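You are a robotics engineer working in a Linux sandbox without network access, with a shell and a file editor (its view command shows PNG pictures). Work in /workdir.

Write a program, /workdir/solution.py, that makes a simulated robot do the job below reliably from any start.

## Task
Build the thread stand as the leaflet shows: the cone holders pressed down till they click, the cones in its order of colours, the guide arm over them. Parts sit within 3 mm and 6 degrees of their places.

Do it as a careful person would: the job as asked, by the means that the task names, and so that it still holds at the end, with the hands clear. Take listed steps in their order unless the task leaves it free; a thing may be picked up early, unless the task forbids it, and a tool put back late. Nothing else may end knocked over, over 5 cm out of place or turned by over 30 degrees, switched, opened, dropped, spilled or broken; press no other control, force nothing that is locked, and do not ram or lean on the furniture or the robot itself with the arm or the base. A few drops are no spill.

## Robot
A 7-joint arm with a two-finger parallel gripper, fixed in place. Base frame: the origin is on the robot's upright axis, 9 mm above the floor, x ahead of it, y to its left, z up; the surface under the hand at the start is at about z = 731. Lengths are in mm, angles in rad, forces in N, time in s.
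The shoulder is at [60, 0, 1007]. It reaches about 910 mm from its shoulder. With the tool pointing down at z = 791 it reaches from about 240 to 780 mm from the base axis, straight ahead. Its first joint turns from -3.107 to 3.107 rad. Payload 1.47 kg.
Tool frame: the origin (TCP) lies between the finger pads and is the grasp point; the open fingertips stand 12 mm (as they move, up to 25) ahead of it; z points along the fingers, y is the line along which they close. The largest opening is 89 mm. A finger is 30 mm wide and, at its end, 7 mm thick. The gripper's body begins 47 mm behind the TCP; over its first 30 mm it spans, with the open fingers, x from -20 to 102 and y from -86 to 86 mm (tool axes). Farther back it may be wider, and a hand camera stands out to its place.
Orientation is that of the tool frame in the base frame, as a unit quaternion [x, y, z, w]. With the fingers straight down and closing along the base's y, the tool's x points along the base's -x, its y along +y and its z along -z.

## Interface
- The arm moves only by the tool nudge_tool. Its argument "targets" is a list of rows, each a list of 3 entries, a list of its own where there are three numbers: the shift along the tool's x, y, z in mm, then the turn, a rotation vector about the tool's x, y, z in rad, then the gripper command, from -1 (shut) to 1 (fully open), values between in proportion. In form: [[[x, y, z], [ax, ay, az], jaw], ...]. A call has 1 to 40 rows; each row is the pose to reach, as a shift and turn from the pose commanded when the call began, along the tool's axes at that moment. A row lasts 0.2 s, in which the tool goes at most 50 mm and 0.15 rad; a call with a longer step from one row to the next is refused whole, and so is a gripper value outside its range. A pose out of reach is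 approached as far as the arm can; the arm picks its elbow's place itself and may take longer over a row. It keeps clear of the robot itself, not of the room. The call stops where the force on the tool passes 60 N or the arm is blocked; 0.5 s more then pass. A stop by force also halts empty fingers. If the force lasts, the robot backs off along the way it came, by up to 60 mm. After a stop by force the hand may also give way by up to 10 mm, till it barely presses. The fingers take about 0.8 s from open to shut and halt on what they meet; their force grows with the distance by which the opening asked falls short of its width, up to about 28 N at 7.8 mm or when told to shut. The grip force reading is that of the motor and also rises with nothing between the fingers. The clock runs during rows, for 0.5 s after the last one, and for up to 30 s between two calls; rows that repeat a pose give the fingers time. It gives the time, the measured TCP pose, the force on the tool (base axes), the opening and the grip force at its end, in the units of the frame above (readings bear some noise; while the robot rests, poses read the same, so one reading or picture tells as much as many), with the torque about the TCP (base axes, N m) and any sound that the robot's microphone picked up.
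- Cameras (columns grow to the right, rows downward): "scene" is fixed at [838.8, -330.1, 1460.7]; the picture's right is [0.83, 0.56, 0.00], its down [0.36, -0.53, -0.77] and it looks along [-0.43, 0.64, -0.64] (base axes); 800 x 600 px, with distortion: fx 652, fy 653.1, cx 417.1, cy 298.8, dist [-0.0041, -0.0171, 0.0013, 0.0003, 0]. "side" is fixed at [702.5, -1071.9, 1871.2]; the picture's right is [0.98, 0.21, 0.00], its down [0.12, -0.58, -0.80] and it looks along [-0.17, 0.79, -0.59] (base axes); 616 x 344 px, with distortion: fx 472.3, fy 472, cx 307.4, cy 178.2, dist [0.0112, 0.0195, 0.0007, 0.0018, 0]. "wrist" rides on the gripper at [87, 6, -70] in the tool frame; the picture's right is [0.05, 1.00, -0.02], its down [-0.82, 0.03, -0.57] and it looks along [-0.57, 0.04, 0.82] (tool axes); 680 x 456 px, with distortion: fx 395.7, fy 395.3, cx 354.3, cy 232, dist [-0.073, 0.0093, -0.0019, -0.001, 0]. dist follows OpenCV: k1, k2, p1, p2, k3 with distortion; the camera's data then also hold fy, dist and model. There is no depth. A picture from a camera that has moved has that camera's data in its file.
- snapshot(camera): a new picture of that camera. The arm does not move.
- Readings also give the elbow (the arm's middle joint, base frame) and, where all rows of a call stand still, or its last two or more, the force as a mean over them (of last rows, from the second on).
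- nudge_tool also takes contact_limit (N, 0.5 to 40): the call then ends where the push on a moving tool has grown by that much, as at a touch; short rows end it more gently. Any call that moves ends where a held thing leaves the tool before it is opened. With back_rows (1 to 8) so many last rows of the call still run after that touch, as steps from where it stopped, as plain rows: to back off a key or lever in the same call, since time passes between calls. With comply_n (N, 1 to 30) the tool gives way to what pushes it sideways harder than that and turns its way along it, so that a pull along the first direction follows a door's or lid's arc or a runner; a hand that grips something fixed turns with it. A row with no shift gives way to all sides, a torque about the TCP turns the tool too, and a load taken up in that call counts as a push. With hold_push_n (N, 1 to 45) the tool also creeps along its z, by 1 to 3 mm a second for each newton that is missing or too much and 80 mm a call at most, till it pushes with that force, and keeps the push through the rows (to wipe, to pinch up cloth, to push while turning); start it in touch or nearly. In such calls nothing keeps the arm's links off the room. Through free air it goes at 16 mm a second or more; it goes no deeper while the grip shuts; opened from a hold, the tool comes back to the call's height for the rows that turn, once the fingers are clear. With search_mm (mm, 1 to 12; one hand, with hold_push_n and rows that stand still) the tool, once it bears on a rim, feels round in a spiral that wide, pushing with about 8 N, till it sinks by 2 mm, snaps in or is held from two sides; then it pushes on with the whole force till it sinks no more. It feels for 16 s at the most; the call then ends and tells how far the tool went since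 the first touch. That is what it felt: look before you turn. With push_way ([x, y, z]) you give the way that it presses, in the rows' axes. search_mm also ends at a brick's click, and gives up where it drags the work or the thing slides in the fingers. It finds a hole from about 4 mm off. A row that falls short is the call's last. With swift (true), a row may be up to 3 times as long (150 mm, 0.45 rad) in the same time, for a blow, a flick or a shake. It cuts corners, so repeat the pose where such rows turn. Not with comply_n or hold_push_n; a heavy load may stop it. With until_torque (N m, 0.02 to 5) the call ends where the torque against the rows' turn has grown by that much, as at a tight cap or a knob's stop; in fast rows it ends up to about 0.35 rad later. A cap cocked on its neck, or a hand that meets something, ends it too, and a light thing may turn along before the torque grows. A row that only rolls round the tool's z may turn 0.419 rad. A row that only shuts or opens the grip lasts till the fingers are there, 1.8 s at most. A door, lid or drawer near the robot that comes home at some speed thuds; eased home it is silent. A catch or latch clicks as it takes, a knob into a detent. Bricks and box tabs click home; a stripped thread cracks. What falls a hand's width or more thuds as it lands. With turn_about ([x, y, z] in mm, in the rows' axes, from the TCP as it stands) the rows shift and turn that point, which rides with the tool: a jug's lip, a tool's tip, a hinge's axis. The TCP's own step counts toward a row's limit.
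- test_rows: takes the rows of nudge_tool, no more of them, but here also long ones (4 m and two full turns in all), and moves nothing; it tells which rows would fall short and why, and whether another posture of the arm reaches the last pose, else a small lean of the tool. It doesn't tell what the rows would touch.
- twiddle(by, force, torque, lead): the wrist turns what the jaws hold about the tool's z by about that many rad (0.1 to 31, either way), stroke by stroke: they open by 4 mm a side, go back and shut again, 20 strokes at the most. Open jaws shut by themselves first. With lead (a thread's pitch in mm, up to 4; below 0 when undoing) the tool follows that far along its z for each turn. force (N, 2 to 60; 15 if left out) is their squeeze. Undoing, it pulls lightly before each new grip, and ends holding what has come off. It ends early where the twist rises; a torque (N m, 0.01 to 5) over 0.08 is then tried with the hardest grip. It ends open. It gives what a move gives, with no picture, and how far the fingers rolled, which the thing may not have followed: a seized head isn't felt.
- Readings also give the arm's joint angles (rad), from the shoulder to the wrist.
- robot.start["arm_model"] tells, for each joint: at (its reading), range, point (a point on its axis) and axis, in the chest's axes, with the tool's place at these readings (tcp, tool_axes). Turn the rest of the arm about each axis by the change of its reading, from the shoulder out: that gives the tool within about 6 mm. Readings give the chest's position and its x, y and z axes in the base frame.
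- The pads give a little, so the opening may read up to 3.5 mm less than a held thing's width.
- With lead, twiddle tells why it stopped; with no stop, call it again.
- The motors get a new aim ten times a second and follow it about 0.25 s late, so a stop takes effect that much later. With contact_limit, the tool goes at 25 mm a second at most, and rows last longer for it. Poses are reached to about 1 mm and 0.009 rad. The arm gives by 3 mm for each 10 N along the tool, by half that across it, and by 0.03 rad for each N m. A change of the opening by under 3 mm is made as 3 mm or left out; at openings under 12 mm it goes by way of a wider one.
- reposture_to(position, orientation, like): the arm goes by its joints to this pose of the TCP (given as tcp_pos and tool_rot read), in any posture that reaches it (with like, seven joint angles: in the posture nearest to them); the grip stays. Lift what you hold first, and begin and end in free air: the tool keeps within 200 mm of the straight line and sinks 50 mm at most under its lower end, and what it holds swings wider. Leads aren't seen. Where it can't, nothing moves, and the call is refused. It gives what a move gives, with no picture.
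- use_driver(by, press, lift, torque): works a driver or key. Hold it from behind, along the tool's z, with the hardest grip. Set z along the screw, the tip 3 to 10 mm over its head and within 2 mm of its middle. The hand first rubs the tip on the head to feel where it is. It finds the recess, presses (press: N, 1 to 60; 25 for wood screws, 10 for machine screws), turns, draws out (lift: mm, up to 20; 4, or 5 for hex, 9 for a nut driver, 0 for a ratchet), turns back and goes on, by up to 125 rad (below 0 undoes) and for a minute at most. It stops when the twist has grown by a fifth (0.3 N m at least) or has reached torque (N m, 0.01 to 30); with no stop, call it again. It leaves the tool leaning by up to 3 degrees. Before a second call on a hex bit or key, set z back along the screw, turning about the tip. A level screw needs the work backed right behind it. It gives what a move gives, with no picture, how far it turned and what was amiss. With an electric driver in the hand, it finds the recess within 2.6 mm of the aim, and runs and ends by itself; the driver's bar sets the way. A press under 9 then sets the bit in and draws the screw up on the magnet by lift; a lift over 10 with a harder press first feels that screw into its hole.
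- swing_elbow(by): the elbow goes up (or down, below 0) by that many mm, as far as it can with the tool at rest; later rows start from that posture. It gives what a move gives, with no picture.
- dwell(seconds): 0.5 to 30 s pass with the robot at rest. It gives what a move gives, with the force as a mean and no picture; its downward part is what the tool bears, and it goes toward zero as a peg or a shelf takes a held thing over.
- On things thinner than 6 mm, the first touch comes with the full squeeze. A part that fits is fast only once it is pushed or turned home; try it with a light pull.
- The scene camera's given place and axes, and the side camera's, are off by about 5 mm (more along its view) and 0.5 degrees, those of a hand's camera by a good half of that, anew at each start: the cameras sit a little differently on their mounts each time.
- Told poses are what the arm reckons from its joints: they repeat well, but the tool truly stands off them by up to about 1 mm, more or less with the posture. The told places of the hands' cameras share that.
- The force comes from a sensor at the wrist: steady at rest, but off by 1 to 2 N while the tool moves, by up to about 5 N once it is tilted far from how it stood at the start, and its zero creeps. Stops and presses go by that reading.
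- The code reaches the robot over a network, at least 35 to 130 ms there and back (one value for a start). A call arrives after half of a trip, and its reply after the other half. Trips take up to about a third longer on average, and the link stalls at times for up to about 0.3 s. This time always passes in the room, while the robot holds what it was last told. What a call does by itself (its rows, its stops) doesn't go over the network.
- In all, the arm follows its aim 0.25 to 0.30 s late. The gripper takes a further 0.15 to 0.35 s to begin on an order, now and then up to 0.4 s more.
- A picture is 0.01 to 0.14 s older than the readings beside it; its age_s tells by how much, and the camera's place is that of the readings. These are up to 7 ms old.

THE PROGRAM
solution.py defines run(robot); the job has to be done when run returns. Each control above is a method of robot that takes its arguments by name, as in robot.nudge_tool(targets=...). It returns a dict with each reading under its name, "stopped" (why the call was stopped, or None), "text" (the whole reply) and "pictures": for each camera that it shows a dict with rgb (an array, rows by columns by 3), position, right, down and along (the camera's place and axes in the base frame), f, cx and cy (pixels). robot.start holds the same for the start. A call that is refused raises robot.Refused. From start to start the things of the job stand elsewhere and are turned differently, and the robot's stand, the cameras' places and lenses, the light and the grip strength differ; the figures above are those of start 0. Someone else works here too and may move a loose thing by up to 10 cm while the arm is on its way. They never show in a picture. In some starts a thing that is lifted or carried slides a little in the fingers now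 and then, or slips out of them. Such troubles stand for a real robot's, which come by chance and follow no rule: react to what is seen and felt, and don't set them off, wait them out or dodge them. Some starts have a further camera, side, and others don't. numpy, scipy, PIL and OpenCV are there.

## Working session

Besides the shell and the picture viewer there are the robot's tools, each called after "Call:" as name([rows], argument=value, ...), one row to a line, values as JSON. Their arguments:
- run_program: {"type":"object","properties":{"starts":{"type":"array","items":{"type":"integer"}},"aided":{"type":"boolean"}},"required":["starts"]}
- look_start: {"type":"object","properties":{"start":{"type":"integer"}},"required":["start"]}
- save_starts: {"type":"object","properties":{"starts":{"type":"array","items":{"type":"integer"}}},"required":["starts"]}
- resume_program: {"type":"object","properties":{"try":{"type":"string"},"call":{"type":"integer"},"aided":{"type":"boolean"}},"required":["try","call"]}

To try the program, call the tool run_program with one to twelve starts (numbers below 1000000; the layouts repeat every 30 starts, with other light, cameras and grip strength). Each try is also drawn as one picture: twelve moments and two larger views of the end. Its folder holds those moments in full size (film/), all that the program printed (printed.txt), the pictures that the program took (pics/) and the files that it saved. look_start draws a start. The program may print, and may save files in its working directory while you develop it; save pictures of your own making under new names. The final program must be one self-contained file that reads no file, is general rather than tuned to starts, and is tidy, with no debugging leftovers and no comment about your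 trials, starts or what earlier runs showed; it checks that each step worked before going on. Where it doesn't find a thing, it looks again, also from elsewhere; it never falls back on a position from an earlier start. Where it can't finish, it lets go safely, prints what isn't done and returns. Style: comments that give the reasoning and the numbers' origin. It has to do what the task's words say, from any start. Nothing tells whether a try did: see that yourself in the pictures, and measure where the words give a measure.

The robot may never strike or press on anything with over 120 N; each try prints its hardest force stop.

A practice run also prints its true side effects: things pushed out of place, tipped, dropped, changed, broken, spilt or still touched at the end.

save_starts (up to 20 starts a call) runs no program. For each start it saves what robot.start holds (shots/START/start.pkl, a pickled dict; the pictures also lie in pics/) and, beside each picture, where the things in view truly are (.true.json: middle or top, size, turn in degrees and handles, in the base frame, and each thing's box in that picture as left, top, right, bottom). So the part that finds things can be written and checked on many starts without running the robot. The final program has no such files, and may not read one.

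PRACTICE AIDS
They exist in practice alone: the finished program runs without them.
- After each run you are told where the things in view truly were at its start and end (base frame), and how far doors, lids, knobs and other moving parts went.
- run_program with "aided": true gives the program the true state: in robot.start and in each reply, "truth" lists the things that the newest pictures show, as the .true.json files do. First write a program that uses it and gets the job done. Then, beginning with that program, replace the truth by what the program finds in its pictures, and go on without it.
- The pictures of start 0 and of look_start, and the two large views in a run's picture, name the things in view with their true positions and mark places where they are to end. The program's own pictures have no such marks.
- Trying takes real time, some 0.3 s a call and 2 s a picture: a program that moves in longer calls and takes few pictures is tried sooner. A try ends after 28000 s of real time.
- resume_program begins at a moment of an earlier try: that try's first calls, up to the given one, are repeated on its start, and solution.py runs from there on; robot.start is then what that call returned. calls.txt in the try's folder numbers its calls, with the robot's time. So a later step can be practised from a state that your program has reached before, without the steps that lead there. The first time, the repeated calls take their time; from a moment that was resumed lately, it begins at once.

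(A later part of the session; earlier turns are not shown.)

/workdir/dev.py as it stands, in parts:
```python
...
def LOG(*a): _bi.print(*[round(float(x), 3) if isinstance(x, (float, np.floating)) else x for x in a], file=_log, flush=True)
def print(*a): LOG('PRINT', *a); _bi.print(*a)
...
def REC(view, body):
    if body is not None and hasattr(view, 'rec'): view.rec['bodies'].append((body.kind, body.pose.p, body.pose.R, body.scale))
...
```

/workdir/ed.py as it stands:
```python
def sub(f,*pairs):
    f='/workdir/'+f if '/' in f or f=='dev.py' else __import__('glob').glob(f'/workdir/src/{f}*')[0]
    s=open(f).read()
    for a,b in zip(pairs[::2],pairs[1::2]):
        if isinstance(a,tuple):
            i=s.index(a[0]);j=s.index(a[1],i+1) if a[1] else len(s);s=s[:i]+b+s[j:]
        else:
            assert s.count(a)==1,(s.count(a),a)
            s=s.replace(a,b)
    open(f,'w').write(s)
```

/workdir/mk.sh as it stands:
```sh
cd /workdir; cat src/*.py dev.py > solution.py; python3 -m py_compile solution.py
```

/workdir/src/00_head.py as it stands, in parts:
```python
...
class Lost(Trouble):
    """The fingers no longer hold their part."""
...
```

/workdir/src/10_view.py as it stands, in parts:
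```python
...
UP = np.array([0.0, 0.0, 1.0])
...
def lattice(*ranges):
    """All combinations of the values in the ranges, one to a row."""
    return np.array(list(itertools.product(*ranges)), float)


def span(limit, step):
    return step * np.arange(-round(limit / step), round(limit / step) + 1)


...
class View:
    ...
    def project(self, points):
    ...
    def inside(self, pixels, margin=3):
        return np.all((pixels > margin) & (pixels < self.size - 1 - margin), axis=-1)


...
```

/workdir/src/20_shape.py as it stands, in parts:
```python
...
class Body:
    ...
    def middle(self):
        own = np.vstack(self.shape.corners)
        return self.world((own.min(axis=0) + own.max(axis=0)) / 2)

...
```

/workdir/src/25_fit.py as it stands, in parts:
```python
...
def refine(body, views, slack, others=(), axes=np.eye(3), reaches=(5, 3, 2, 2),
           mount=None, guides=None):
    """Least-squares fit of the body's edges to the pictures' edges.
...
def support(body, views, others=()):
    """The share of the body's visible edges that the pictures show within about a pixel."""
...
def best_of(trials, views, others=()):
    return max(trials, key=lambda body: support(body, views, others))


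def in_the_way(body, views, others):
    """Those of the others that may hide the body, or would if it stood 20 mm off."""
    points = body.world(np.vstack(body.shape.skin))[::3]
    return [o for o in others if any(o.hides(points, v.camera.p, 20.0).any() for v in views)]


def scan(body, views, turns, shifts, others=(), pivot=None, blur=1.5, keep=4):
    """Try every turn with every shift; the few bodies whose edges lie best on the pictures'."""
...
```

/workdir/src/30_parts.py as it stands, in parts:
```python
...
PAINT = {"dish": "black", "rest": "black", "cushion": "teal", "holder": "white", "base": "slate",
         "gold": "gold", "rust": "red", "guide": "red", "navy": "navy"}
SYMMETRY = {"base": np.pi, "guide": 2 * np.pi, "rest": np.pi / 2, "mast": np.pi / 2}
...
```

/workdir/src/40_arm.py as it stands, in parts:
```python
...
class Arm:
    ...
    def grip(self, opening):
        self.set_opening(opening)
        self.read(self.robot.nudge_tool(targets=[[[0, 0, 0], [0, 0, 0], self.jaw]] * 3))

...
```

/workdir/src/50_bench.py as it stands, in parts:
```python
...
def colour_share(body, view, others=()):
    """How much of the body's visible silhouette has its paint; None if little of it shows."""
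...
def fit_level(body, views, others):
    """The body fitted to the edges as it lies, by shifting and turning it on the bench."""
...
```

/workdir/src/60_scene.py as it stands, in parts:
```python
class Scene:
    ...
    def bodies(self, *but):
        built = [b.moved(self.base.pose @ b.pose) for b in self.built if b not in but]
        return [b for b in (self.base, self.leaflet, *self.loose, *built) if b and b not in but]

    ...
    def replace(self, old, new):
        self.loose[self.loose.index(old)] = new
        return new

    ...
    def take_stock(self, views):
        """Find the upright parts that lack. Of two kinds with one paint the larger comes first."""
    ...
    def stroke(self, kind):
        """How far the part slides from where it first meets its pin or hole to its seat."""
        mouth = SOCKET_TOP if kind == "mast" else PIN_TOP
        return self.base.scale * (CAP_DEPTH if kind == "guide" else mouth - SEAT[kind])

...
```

View /workdir/v/a.png

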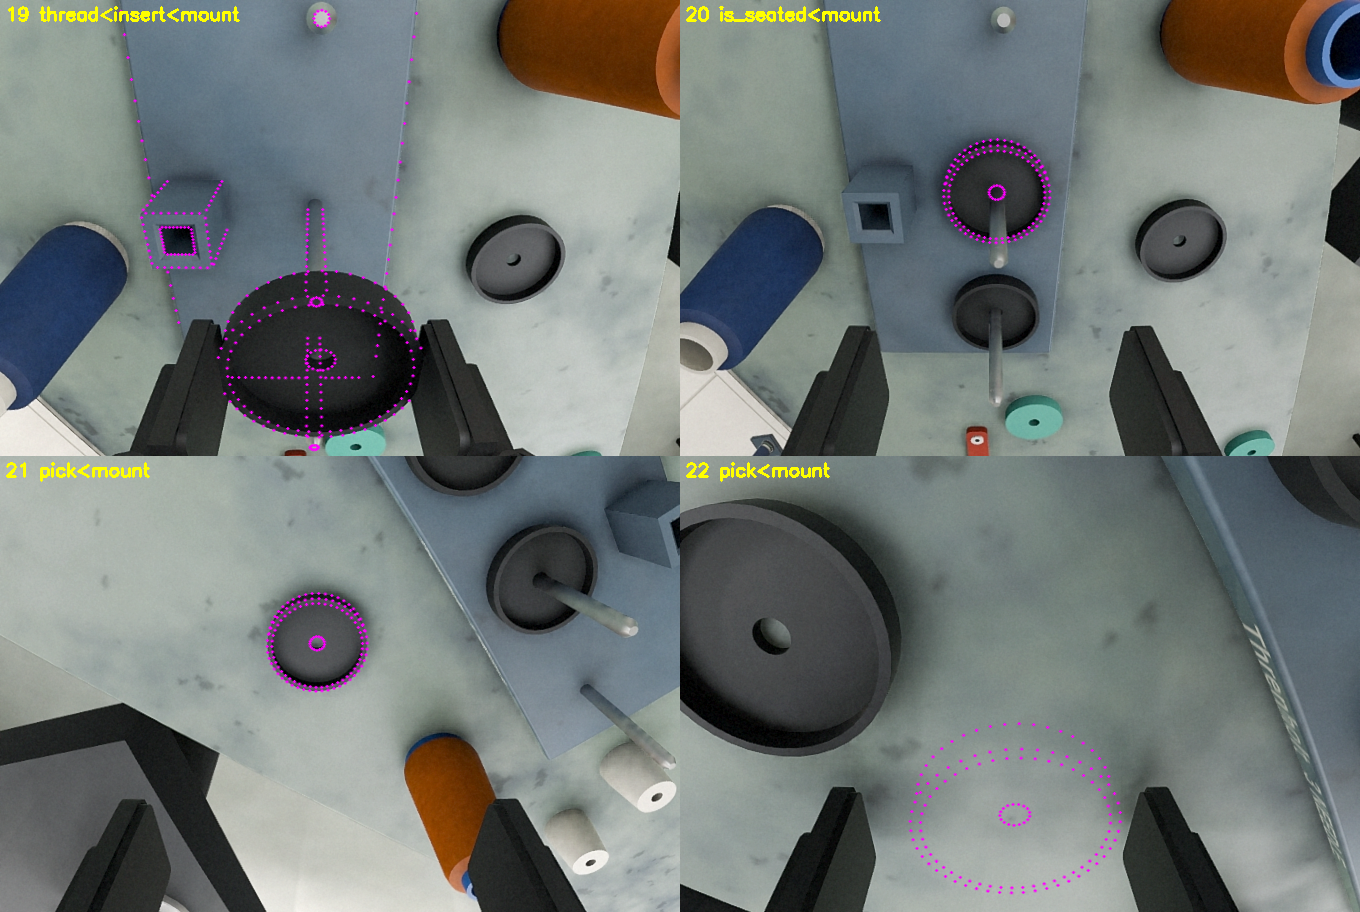

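```bash
cd /workdir && python3 - <<'E'
from ed import sub
sub('50','{"cushion": [0], "dish": [0, np.pi], "rest": [0]}','{"cushion": [0], "dish": [0], "rest": [0]}')
sub('60',
('''        heights = np.arange(-4''','''        share = colour_share(seen, view) if'''),'''        heights = np.arange(-4, self.stroke(kind), 1.0)
        shifts, slack = np.outer(heights, UP), [0.4, 0.4, 3, 0.015, 0.015, 0, 0]
        if kind in SYMMETRY:
            # The play in socket and cap lets the mast lean by a degree and the arm droop by three.
            shifts, slack = lattice(span(6, 1.5), span(6, 1.5), heights), [2, 2, 3, .04, .04, .04, 0]
        trials = scan(part, [view], [np.eye(3)], shifts, others)
        seen = best_of([refine(b, [view], slack, others) for b in trials + [part]], [view], others)
''',
'''    def forget_gone''','''    def measure_stock(self, views):
        """Fit the parts, which were found by their colour, to the pictures' edges."""
        for part in [b for b in self.loose if b.kind in PAINT]:
            showing = [v for v in views if v.inside(v.project(part.middle()))]
            others = in_the_way(part, showing, self.bodies(part))
            seen = self.replace(part, fit_level(part, showing, others))
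            LOG("MEASURE", part.kind, seen.middle(), seen.middle() - part.middle(), support(seen, showing, others))

    def forget_gone''')
sub('80',
'''        scene.take_stock(views)
        [REC''','''        scene.take_stock(views)
        scene.measure_stock(views)
        [REC''',
('        # Foam is squeezed','        scene.held = plan.in_hand'),'''        if part.kind == "cushion":
            self.squeeze(width)
        else:
            arm.grip(0)
        LOG("GRIP", width, arm.opening)
        least = 0.35 * width if part.kind == "cushion" else width - 6
        if not least < arm.opening < width + 6 or arm.reply["grasp_force"] < 1.5:
            raise Lost(f"the fingers closed to {arm.opening:.0f} mm, not on its {width:.0f} mm")
''',
'''    def let_go(''','''    def squeeze(self, width):
        """Close on foam, whose firmness is unknown, till it pushes back with 5 N."""
        for share in (0.8, 0.68, 0.56, 0.45, 0.3):
            self.arm.grip(share * width)
            if self.arm.reply["grasp_force"] > 5:
                return

    def let_go(''',
'(4, 8, 12, 15)','(4, 8, 12, 16, 20, 24)')
E
sh mk.sh
cat > rep.py <<'E'
import sys,glob,re
for d in sorted(glob.glob(f'/workdir/runs/{sys.argv[1]}_*'),key=lambda d:int(d.split('start')[1])):
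    print('##',d.split('/')[-1]);step=''
    for n,l in enumerate(open(d+'/log.txt'),1):
        if l[:5]=='=====':step=l[6:].strip()
        if re.search(sys.argv[2],step+'|'+l):print(n,step,'|',re.sub(' +',' ',l.strip())[:int(sys.argv[3]) if len(sys.argv)>3 else 150])
E
```

```text
(no output)
```

Call:
run_program(starts=[20,9,10,23])

```text
start 20: the program crashed; ended at 648 s after 441 calls; force stops 0; side effects: none; picture: runs/014_start20/film.png
truly, at the start (base frame, mm): spool dish middle [315.0, 315.0, 755.0], turned 149.0 degrees; spool cushion middle [70.0, 669.0, 754.0], turned 19.0 degrees; gold topstitch cone middle [413.0, 283.0, 801.0], turned 15.0 degrees; spool dish middle [299.0, 586.0, 755.0], turned 46.0 degrees; spool cushion middle [462.0, 525.0, 754.0], turned 179.0 degrees; rust topstitch cone middle [891.0, 180.0, 801.0], turned -98.0 degrees; spool dish middle [243.0, 437.0, 755.0], turned -95.0 degrees; spool cushion middle [218.0, 523.0, 754.0], turned -133.0 degrees; navy topstitch cone middle [539.0, 81.0, 801.0], turned 30.0 degrees; square mast middle [632.0, 243.0, 875.0], turned 125.0 degrees; thread guide arm middle [182.0, 706.0, 764.0], turned 133.0 degrees; cone holder middle [778.0, 227.0, 770.0], turned 3.0 degrees; cone holder middle [596.0, 23.0, 770.0], turned -65.0 degrees; cone holder middle [510.0, 190.0, 770.0], turned 140.0 degrees; thread stand base middle [468.0, 376.0, 794.0], turned -26.0 degrees; mast rest middle [632.0, 243.0, 767.0], turned -55.0 degrees
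truly, at the end (base frame, mm): spool dish middle [536.0, 321.0, 768.0], turned 115.0 degrees; spool cushion middle [459.0, 348.0, 790.0], turned -30.0 degrees; gold topstitch cone middle [413.0, 283.0, 801.0], turned 15.0 degrees; spool dish middle [459.0, 357.0, 768.0], turned -18.0 degrees; spool cushion middle [382.0, 395.0, 771.0], turned 99.0 degrees; rust topstitch cone middle [891.0, 180.0, 801.0], turned -98.0 degrees; spool dish middle [382.0, 395.0, 768.0], turned 172.0 degrees; spool cushion middle [432.0, 311.0, 774.0], turned 152.0 degrees; navy topstitch cone middle [539.0, 81.0, 801.0], turned 30.0 degrees; square mast middle [632.0, 243.0, 875.0], turned 125.0 degrees; thread guide arm middle [182.0, 706.0, 764.0], turned 133.0 degrees; cone holder middle [778.0, 227.0, 770.0], turned 3.0 degrees; cone holder middle [596.0, 23.0, 770.0], turned -65.0 degrees; cone holder middle [510.0, 190.0, 770.0], turned 140.0 degrees
cushion: it slipped out of the fingers
cushion: it slipped out of the fingers
cushion: no picture shows it
cushion: no picture shows it
cushion: no picture shows it
cushion: no picture shows it
cushion: no picture shows it
cushion: no picture shows it
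cushion: no picture shows it
cushion: no picture shows it
cushion: no picture shows it
cushion: no picture shows it
Traceback (most recent call last):
  File "solution.py", line 1750, in run
    try: _run(robot)
         ~~~~^^^^^^^
  File "solution.py", line 1718, in run
    job.mount(kind, slot)
    ~~~~~~~~~^^^^^^^^^^^^
  File "solution.py", line 1707, in mount
    raise Stuck(trouble or "it can't be brought to its seat")
<run_path>.Stuck: no picture shows it

start 9: the program crashed; ended at 919 s after 492 calls; force stops 0; side effects: none; picture: runs/014_start9/film.png
truly, at the start (base frame, mm): spool dish middle [589.0, 172.0, 749.0], turned 135.0 degrees; spool cushion middle [663.0, 211.0, 749.0], turned 157.0 degrees; gold topstitch cone middle [312.0, -418.0, 796.0], turned 30.0 degrees; spool dish middle [720.0, 279.0, 749.0], turned -131.0 degrees; spool cushion middle [427.0, -97.0, 749.0], turned -29.0 degrees; rust topstitch cone middle [583.0, -378.0, 796.0], turned 58.0 degrees; spool dish middle [486.0, -21.0, 749.0], turned -149.0 degrees; spool cushion middle [871.0, 192.0, 749.0], turned 78.0 degrees; navy topstitch cone middle [396.0, -205.0, 796.0], turned 55.0 degrees; square mast middle [447.0, -426.0, 872.0], turned 165.0 degrees; thread guide arm middle [679.0, 15.0, 759.0], turned -16.0 degrees; cone holder middle [218.0, -376.0, 764.0], turned -146.0 degrees; cone holder middle [544.0, -563.0, 764.0], turned -103.0 degrees; cone holder middle [327.0, -286.0, 764.0], turned -123.0 degrees; thread stand base middle [529.0, -219.0, 789.0], turned -122.0 degrees
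truly, at the end (base frame, mm): spool dish middle [513.0, -208.0, 763.0], turned -5.0 degrees; spool cushion middle [478.0, -175.0, 761.0], turned -167.0 degrees; gold topstitch cone middle [312.0, -418.0, 796.0], turned 30.0 degrees; spool dish middle [467.0, -283.0, 763.0], turned 84.0 degrees; spool cushion middle [560.0, -135.0, 766.0], turned -129.0 degrees; rust topstitch cone middle [583.0, -378.0, 796.0], turned 58.0 degrees; spool dish middle [559.0, -136.0, 763.0], turned 92.0 degrees; spool cushion middle [368.0, -572.0, 749.0], turned 12.0 degrees; navy topstitch cone middle [396.0, -205.0, 796.0], turned 55.0 degrees; square mast middle [447.0, -426.0, 872.0], turned 165.0 degrees; thread guide arm middle [679.0, 15.0, 759.0], turned -16.0 degrees; cone holder middle [218.0, -376.0, 764.0], turned -146.0 degrees; cone holder middle [544.0, -563.0, 764.0], turned -103.0 degrees; cone holder middle [327.0, -286.0, 764.0], turned -123.0 degrees; mast rest middle [447.0, -426.0, 761.0], turned -97.0 degrees; thread stand base middle [531.0, -220.0, 789.0], turned -122.0 degrees
cushion: it slipped out of the fingers
cushion: the picture no longer shows the cushion where it was
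cushion: it bears on something instead of sliding on
cushion: it bears on something instead of sliding on
cushion: it slipped out of the fingers
cushion: it slipped out of the fingers
cushion: it bears on something instead of sliding on
cushion: it bears on something instead of sliding on
cushion: it slipped out of the fingers
cushion: it bears on something instead of sliding on
cushion: it bears on something instead of sliding on
cushion: it slipped out of the fingers
cushion: it slipped out of the fingers
cushion: it slipped out of the fingers
cushion: it bears on something instead of sliding on
cushion: the fingers closed to 15 mm, not on its 50 mm
Traceback (most recent call last):
  File "solution.py", line 1750, in run
    try: _run(robot)
         ~~~~^^^^^^^
  File "solution.py", line 1718, in run
    job.mount(kind, slot)
    ~~~~~~~~~^^^^^^^^^^^^
  File "solution.py", line 1707, in mount
    raise Stuck(trouble or "it can't be brought to its seat")
<run_path>.Stuck: the fingers closed to 15 mm, not on its 50 mm

start 10: the program crashed; ended at 358 s after 193 calls; force stops 0; side effects: ts pad1 on the floor; picture: runs/014_start10/film.png
truly, at the start (base frame, mm): spool dish middle [432.0, 614.0, 736.0], turned -154.0 degrees; spool cushion middle [283.0, 361.0, 735.0], turned -16.0 degrees; gold topstitch cone middle [174.0, 427.0, 786.0], turned 74.0 degrees; spool dish middle [16.0, 694.0, 736.0], turned 41.0 degrees; spool cushion middle [556.0, 522.0, 735.0], turned -21.0 degrees; rust topstitch cone middle [680.0, 125.0, 786.0], turned -160.0 degrees; spool dish middle [138.0, 539.0, 736.0], turned 169.0 degrees; spool cushion middle [-49.0, 613.0, 735.0], turned -121.0 degrees; navy topstitch cone middle [440.0, 203.0, 786.0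], turned 72.0 degrees; square mast middle [699.0, 447.0, 867.0], turned 121.0 degrees; thread guide arm middle [161.0, 755.0, 746.0], turned 23.0 degrees; cone holder middle [525.0, 95.0, 752.0], turned 173.0 degrees; cone holder middle [532.0, 225.0, 752.0], turned 162.0 degrees; cone holder middle [367.0, 318.0, 752.0], turned 168.0 degrees; thread stand base middle [392.0, 462.0, 779.0], turned -34.0 degrees
truly, at the end (base frame, mm): 
cushion: it slipped out of the fingers
cushion: it bears on something instead of sliding on
cushion: no picture shows it
Traceback (most recent call last):
  File "solution.py", line 1750, in run
    try: _run(robot)
         ~~~~^^^^^^^
  File "solution.py", line 1718, in run
    job.mount(kind, slot)
    ~~~~~~~~~^^^^^^^^^^^^
  File "solution.py", line 1692, in mount
    if trouble and self.recover(kind, slot, trouble):
                   ~~~~~~~~~~~~^^^^^^^^^^^^^^^^^^^^^
  File "solution.py", line 1683, in recover
    self.seek(kind, where)
    ~~~~~~~~~^^^^^^^^^^^^^
  File "solution.py", line 1495, in seek
    self.update(self.overview(round_))
                ~~~~~~~~~~~~~^^^^^^^^
  File "solution.py", line 1403, in overview
    arm.repose(Pose(arm.place(radius, azimuth, self.middle[2] + 540),
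    ~~~~~~~~~~^^^^^^^^^^^^^^^^^^^^^^^^^^^^^^^^^^^^^^^^^^^^^^^^^^^^^^^
  File "solution.py", line 813, in repose
    self.read(self.robot.reposture_to(
              ~~~~~~~~~~~~~~~~~~~~~~~^
Refused: it found no way there; nothing moved

start 23: the program crashed; ended at 747 s after 390 calls; force stops 0; side effects: none; picture: runs/014_start23/film.png
truly, at the start (base frame, mm): spool dish middle [325.0, 377.0, 754.0], turned -17.0 degrees; spool cushion middle [308.0, 479.0, 753.0], turned 132.0 degrees; gold topstitch cone middle [522.0, -213.0, 802.0], turned 159.0 degrees; spool dish middle [337.0, 220.0, 754.0], turned 65.0 degrees; spool cushion middle [399.0, 775.0, 753.0], turned -124.0 degrees; rust topstitch cone middle [356.0, 121.0, 802.0], turned 37.0 degrees; spool dish middle [347.0, 639.0, 754.0], turned 178.0 degrees; spool cushion middle [444.0, 645.0, 753.0], turned -31.0 degrees; navy topstitch cone middle [618.0, 111.0, 802.0], turned 96.0 degrees; square mast middle [709.0, 100.0, 880.0], turned 64.0 degrees; thread guide arm middle [610.0, 504.0, 764.0], turned -87.0 degrees; cone holder middle [383.0, -19.0, 769.0], turned 174.0 degrees; cone holder middle [622.0, -141.0, 769.0], turned 36.0 degrees; cone holder middle [290.0, -87.0, 769.0], turned -135.0 degrees; thread stand base middle [481.0, 255.0, 795.0], turned -81.0 degrees
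truly, at the end (base frame, mm): spool dish middle [445.0, 344.0, 767.0], turned -152.0 degrees; spool cushion middle [445.0, 344.0, 771.0], turned -10.0 degrees; gold topstitch cone middle [444.0, 344.0, 829.0], turned 102.0 degrees; spool dish middle [458.0, 256.0, 767.0], turned -99.0 degrees; spool cushion middle [470.0, 168.0, 771.0], turned 81.0 degrees; rust topstitch cone middle [458.0, 257.0, 829.0], turned -67.0 degrees; spool dish middle [471.0, 168.0, 767.0], turned 32.0 degrees; spool cushion middle [459.0, 256.0, 771.0], turned -172.0 degrees; navy topstitch cone middle [471.0, 169.0, 829.0], turned 3.0 degrees; square mast middle [709.0, 100.0, 880.0], turned 64.0 degrees; thread guide arm middle [610.0, 504.0, 764.0], turned -87.0 degrees; cone holder middle [445.0, 344.0, 797.0], turned 95.0 degrees; cone holder middle [458.0, 256.0, 797.0], turned -31.0 degrees; cone holder middle [471.0, 168.0, 797.0], turned 164.0 degrees; mast rest middle [702.0, 71.0, 766.0], turned -100.0 degrees; thread stand leaflet middle [817.0, 354.0, 881.0], turned -81.0 degrees
dish: the picture no longer shows the dish where it was
dish: the picture no longer shows the dish where it was
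dish: the picture no longer shows the dish where it was
dish: the picture no longer shows the dish where it was
dish: the picture no longer shows the dish where it was
dish: the picture no longer shows the dish where it was
mast: the picture no longer shows the mast where it was
mast: the picture no longer shows the mast where it was
mast: the picture no longer shows the mast where it was
mast: the picture no longer shows the mast where it was
mast: the picture no longer shows the mast where it was
mast: the picture no longer shows the mast where it was
mast: the picture no longer shows the mast where it was
mast: the picture no longer shows the mast where it was
mast: the picture no longer shows the mast where it was
mast: the picture no longer shows the mast where it was
Traceback (most recent call last):
  File "solution.py", line 1750, in run
    try: _run(robot)
         ~~~~^^^^^^^
  File "solution.py", line 1718, in run
    job.mount(kind, slot)
    ~~~~~~~~~^^^^^^^^^^^^
  File "solution.py", line 1707, in mount
    raise Stuck(trouble or "it can't be brought to its seat")
<run_path>.Stuck: the picture no longer shows the mast where it was
```

```bash
cd /workdir && ls && wc -l src/*.py dev.py && cat src/00_head.py src/10_view.py src/20_shape.py
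```

```text
__pycache__
dev.py
e2.py
ed.py
mk.sh
mont.py
off.py
old
pics
rep.py
runs
shots
solution.py
src
start0
t3.py
tr.py
v
   25 src/00_head.py
  142 src/10_view.py
  181 src/20_shape.py
   89 src/25_fit.py
  175 src/30_parts.py
  206 src/40_arm.py
  216 src/50_bench.py
  161 src/60_scene.py
  169 src/70_plan.py
  355 src/80_job.py
   33 dev.py
 1752 total
"""Build the thread stand: dishes, cushions, holders, cones, mast, guide arm."""

import contextlib
import copy
import functools
import itertools

import cv2
import numpy as np
from scipy.spatial import cKDTree
from scipy.spatial.transform import Rotation


class Trouble(Exception):
    """A step did not work; the message says what was seen or felt."""


class Lost(Trouble):
    """The fingers no longer hold their part."""


class Stuck(Exception):
    """A step that trying again won't mend."""


# ---------------------------------------------------------------- geometry

UP = np.array([0.0, 0.0, 1.0])


def turn(vector):
    return Rotation.from_rotvec(vector).as_matrix()


def turn_of(matrix):
    return Rotation.from_matrix(matrix).as_rotvec()


def about_z(angle):
    return turn([0.0, 0.0, angle])


def wrap(angle, period=2 * np.pi):
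    return (angle + period / 2) % period - period / 2


def norm(v):
    return np.linalg.norm(v, axis=-1)


def unit(v):
    return v / np.maximum(norm(v), 1e-9)[..., None]


def level(angle):
    return np.array([np.cos(angle), np.sin(angle), 0.0])


def bearing(v):
    return np.arctan2(v[1], v[0])


def shortest_turn(a, b):
    """The least rotation that takes the unit vector a to b."""
    return turn(unit(np.cross(a, b)) * np.arccos(np.clip(a @ b, -1, 1)))


def lattice(*ranges):
    """All combinations of the values in the ranges, one to a row."""
    return np.array(list(itertools.product(*ranges)), float)


def span(limit, step):
    return step * np.arange(-round(limit / step), round(limit / step) + 1)


class Pose:
    """A place p and axes R; pose @ pose chains two, pose(points) maps points."""

    def __init__(self, p=(0, 0, 0), R=None):
        self.p = np.array(p, float)
        self.R = np.eye(3) if R is None else np.array(R, float)

    def __matmul__(self, other):
        return Pose(self(other.p), self.R @ other.R)

    def __call__(self, points):
        return np.asarray(points, float) @ self.R.T + self.p

    def inverse(self):
        return Pose(-self.p @ self.R, self.R.T)

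    def shifted(self, by):
        return Pose(self.p + by, self.R)

    def at_height(self, z):
        return Pose([self.p[0], self.p[1], z], self.R)

    @property
    def yaw(self):
        return bearing(self.R[:, 0])

    @property
    def tilt(self):
        return np.arccos(np.clip(self.R[2, 2], -1, 1))


# ---------------------------------------------------------------- pictures

def told_pose(picture):
    axes = np.column_stack([picture[k] for k in ("right", "down", "along")])
    return Pose(picture["position"], turn(turn_of(axes)))


class View:
    """A picture of the wrist camera, with the camera's place."""

    def __init__(self, picture, tool, opening, mount):
        self.rgb, self.tool, self.opening = picture["rgb"], tool, opening
        self.size = np.array(self.rgb.shape[1::-1])
        self.focal = np.array([picture["f"], picture.get("fy", picture["f"])])
        self.centre = np.array([picture["cx"], picture["cy"]])
        self.dist = np.array(picture.get("dist", np.zeros(5)), float)
        self.told = told_pose(picture)
        self.remount(mount)
        # The square root evens out the contrast of edges on dark and on bright parts.
        self.tone = cv2.GaussianBlur(np.sqrt(self.rgb.astype(np.float32) + 4), (0, 0), 0.7)

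    def remount(self, mount):
        """Correct the told place by the camera's shift and turn on its bracket."""
        self.camera = self.told @ Pose(mount[:3], turn(mount[3:6]))

    def project(self, points):
        c = (np.asarray(points, float) - self.camera.p) @ self.camera.R
        # Clipped because the distortion polynomial folds back far outside the picture.
        xy = np.clip(c[..., :2] / np.maximum(c[..., 2:], 1.0), -1.4, 1.4)
        x, y = xy[..., 0], xy[..., 1]
        k1, k2, p1, p2, k3 = self.dist
        r = x * x + y * y
        g = 1 + r * (k1 + r * (k2 + r * k3))
        bent = np.stack([x * g + 2 * p1 * x * y + p2 * (r + 2 * x * x),
                         y * g + 2 * p2 * x * y + p1 * (r + 2 * y * y)], -1)
        return bent * self.focal + self.centre

    def rays(self, pixels):
        """Lines of sight in the camera's own axes."""
        flat = ((np.asarray(pixels, float) - self.centre) / self.focal).reshape(-1, 1, 2)
        xy = cv2.undistortPoints(flat, np.eye(3), self.dist).reshape(-1, 2)
        return np.column_stack([xy, np.ones(len(xy))])

    def hit(self, rays, z):
        """Where these lines of sight reach the height z."""
        way = rays @ self.camera.R.T
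        return self.camera.p + way * ((z - self.camera.p[2]) / np.minimum(way[:, 2:], -1e-3))

    def inside(self, pixels, margin=3):
        return np.all((pixels > margin) & (pixels < self.size - 1 - margin), axis=-1)


def sample(image, pixels):
    """The image's values at an array of pixels of any shape; 0 outside the picture."""
    flat = pixels.reshape(-1, 2).astype(np.float32)
    grid = np.pad(flat, ((0, 1024 - len(flat) % 1024), (0, 0))).reshape(-1, 1024, 2)
    values = cv2.remap(image, grid, None, cv2.INTER_LINEAR).reshape((-1,) + image.shape[2:])
    return values[:len(flat)].reshape(pixels.shape[:-1] + image.shape[2:])


# ---------------------------------------------------------------- shapes and their fit to pictures

class Shape:
    """A part as convex solids, which hide things, and the edges that it shows."""

    def __init__(self):
        self.solids = []       # each a list of planes (nx, ny, nz, d); inside is n.x < d
        self.corners = []      # the vertices of each solid
        self.flanks = []       # round solids, whose outline depends on the viewpoint
        self.edges = np.zeros((0, 6))   # point and tangent
        self.skin = []         # points all over each solid, for keeping clear of it

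    def line(self, a, b, count=None):
        a, b = np.array(a, float), np.array(b, float)
        count = count or int(np.clip(norm(b - a) / 2.5, 5, 24))
        points = a + np.linspace(0.08, 0.92, count)[:, None] * (b - a)
        self.edges = np.vstack([self.edges, np.hstack([points, np.tile(unit(b - a), (count, 1))])])
        return self

    def ring(self, r, z, x=0.0, y=0.0, count=None):
        a = np.linspace(0, 2 * np.pi, count or int(np.clip(4 * r, 12, 48)), endpoint=False)
        rows = np.column_stack([x + r * np.cos(a), y + r * np.sin(a), z + 0 * a,
                                -np.sin(a), np.cos(a), 0 * a])
        self.edges = np.vstack([self.edges, rows])
        return self

    def frame(self, x0, x1, y0, y1, z, count=None):
        loop = [(x0, y0, z), (x1, y0, z), (x1, y1, z), (x0, y1, z)]
        for i in range(4):
            self.line(loop[i - 1], loop[i], count)
        return self

    def box(self, x0, x1, y0, y1, z0, z1, count=None):
        self.solids.append(np.column_stack([np.vstack([np.eye(3), -np.eye(3)]),
                                            [x1, y1, z1, -x0, -y0, -z0]]))
        self.corners.append(np.array(list(itertools.product((x0, x1), (y0, y1), (z0, z1)))))
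        grid = lattice(*(np.linspace(a, b, int(np.clip((b - a) / 6, 2, 30)))
                         for a, b in ((x0, x1), (y0, y1), (z0, z1))))
        self.skin.append(grid[np.any((grid == [x0, y0, z0]) | (grid == [x1, y1, z1]), axis=1)])
        for x, y in itertools.product((x0, x1), (y0, y1)):
            self.line((x, y, z0), (x, y, z1), count)
        return self.frame(x0, x1, y0, y1, z1, count)

    def cone(self, r0, z0, r1, z1, x=0.0, y=0.0):
        out = np.array([level(a) for a in np.linspace(0, 2 * np.pi, 24, endpoint=False)])
        low, high = [x, y, z0] + r0 * out, [x, y, z1] + r1 * out
        normals = unit(out * (z1 - z0) + UP * (r0 - r1))
        sides = np.column_stack([normals, np.sum(normals * low, axis=1)])
        self.solids.append(np.vstack([sides, [0, 0, 1, z1], [0, 0, -1, -z0]]))
        self.corners.append(np.vstack([low, high]))
        self.skin.append(np.vstack(np.linspace(low, high, int(2 + (z1 - z0) / 10))))
        if z1 - z0 > 15:
            self.flanks.append((x, y, r0, z0, r1, z1))
        return self

    def outline(self, eye):
        """All edges, with the lines along which sight from eye grazes the round solids."""
        rows = [self.edges]
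        for x, y, r0, z0, r1, z1 in self.flanks:
            to_eye = eye - [x, y, z0]
            ratio = (r0 + (r1 - r0) * to_eye[2] / (z1 - z0)) / max(norm(to_eye[:2]), 1e-6)
            for side in (-1, 1) if abs(ratio) < 0.95 else ():
                out = level(bearing(to_eye) + side * np.arccos(ratio))
                rows.append(Shape().line([x, y, z0] + r0 * out, [x, y, z1] + r1 * out, 14).edges)
        return np.vstack(rows)

    def hides(self, points, eye, grow=-0.4):
        """Which points lie behind the shape. Shrunk a little, it spares its own front edges."""
        hidden = np.zeros(len(points), bool)
        for planes in self.solids:
            gap = planes[:, 3] + grow - points @ planes[:, :3].T
            rate = (eye - points) @ planes[:, :3].T
            when = gap / np.where(np.abs(rate) < 1e-9, 1e-9, rate)
            enter = np.where(rate <= -1e-9, when, 0).max(axis=1)
            leave = np.where(rate > -1e-9, when, 1).min(axis=1)
            hidden |= enter < leave
        return hidden

    def distance(self, points):
        """A lower bound of each point's distance from the shape."""
        return np.min([(points @ s[:, :3].T - s[:, 3]).max(axis=1) for s in self.solids], axis=0)


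class Body:
    """A shape at a pose, in a size of its own."""

    def __init__(self, kind, pose, scale=1.0, shape=None):
        self.kind, self.pose, self.scale = kind, pose, scale
        self.shape = shape or SHAPES[kind]

    def moved(self, pose):
        return Body(self.kind, pose, self.scale, self.shape)

    def world(self, points):
        return self.pose(np.asarray(points, float) * self.scale)

    def own(self, points):
        return self.pose.inverse()(points) / self.scale

    def hides(self, points, eye, grow):
        return self.shape.hides(self.own(points), self.own(eye), grow)

    def distance(self, points):
        return self.shape.distance(self.own(points)) * self.scale

    def corners(self):
        return self.world(np.vstack(self.shape.corners))

    def middle(self):
        own = np.vstack(self.shape.corners)
        return self.world((own.min(axis=0) + own.max(axis=0)) / 2)

    def edges_in(self, view, others=()):
        """The edge points (own frame) that this picture can show."""
        eye = self.own(view.camera.p)
        edges = self.shape.outline(eye)
        edges = edges[view.inside(view.project(self.world(edges[:, :3])), 5)]
        edges = edges[~self.shape.hides(edges[:, :3], eye)]
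        for other in [fingers(view.tool, view.opening), *others]:
            edges = edges[~other.hides(self.world(edges[:, :3]), view.camera.p, 1.0)]
        return edges

    def trace(self, view, edges):
        """The pixels of these edge points and the edges' directions in the picture."""
        pixels = view.project(self.world(edges[:, :3]))
        return pixels, unit(view.project(self.world(edges[:, :3] + 0.1 * edges[:, 3:])) - pixels)

    def silhouette(self, view):
        mask = np.zeros(view.rgb.shape[:2], np.uint8)
        for corners in self.shape.corners:
            hull = cv2.convexHull(np.round(8 * view.project(self.world(corners))).astype(np.int32))
            cv2.fillConvexPoly(mask, hull, 1, shift=3)
        return mask


def tip_ahead(opening):
    """How far the fingertips stand ahead of the TCP. They swing on links 55 mm long, which
    gives the stated 12 mm when open and 25 mm at the most."""
    return np.sqrt(55.0 ** 2 - (opening / 2 - 9) ** 2) - 30.0


@functools.lru_cache(maxsize=None)
def finger_shape(opening):
    half, tip, shape = opening / 2, tip_ahead(opening), Shape()
    for thick, z0, z1 in ((8, tip - 12, tip), (14, tip - 38, tip - 12), (33, tip - 68, tip - 38)):
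        shape.box(-15.5, 15.5, half, half + thick, z0, z1)
        shape.box(-15.5, 15.5, -half - thick, -half, z0, z1)
    return shape


def fingers(tool, opening):
    return Body("fingers", tool, shape=finger_shape(round(opening)))


def contrast_across(view, pixels, along, reach):
    """Edge strength at half-pixel steps across each edge, averaged over 5 px along it."""
    across = along[:, ::-1] * [1, -1]
    steps = np.arange(-reach - 1, reach + 1.01, 0.5)
    grid = (pixels[:, None, None] + steps[:, None, None] * across[:, None, None]
            + np.array([-2.0, 0.0, 2.0])[:, None] * along[:, None, None])
    profile = sample(view.tone, np.clip(grid, 0, view.size - 1)).mean(axis=2)
    return steps[1:-1], across, norm(profile[:, 2:] - profile[:, :-2])


def match_edges(body, view, others, reach):
    """For each visible edge point: the nearest clear edge of the picture, and its weight."""
    edges = body.edges_in(view, others)
    if len(edges) == 0:
        return edges, np.zeros((0, 2)), np.zeros((0, 2)), np.zeros(0)
    pixels, along = body.trace(view, edges)
    steps, across, strength = contrast_across(view, pixels, along, reach)
    a, b, c = strength[:, :-2], strength[:, 1:-1], strength[:, 2:]
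    merit = (b >= a) * (b > c) * b / (b + 0.6) * np.exp(-0.5 * (steps[1:-1] / (0.8 * reach)) ** 2)
    best = merit.argmax(axis=1)
    a, b, c, merit = (v[np.arange(len(best)), best] for v in (a, b, c, merit))
    offset = steps[1:-1][best] + np.clip(0.25 * (a - c) / np.minimum(a + c - 2 * b, -1e-6), -1, 1)
    # Grain alone gives a strength of about 0.1; from 0.5 on an edge counts fully.
    weight = (merit > 0) * np.clip((b - 0.12) / 0.38, 0, 1)
    return edges, pixels + offset[:, None] * across, across, weight
```

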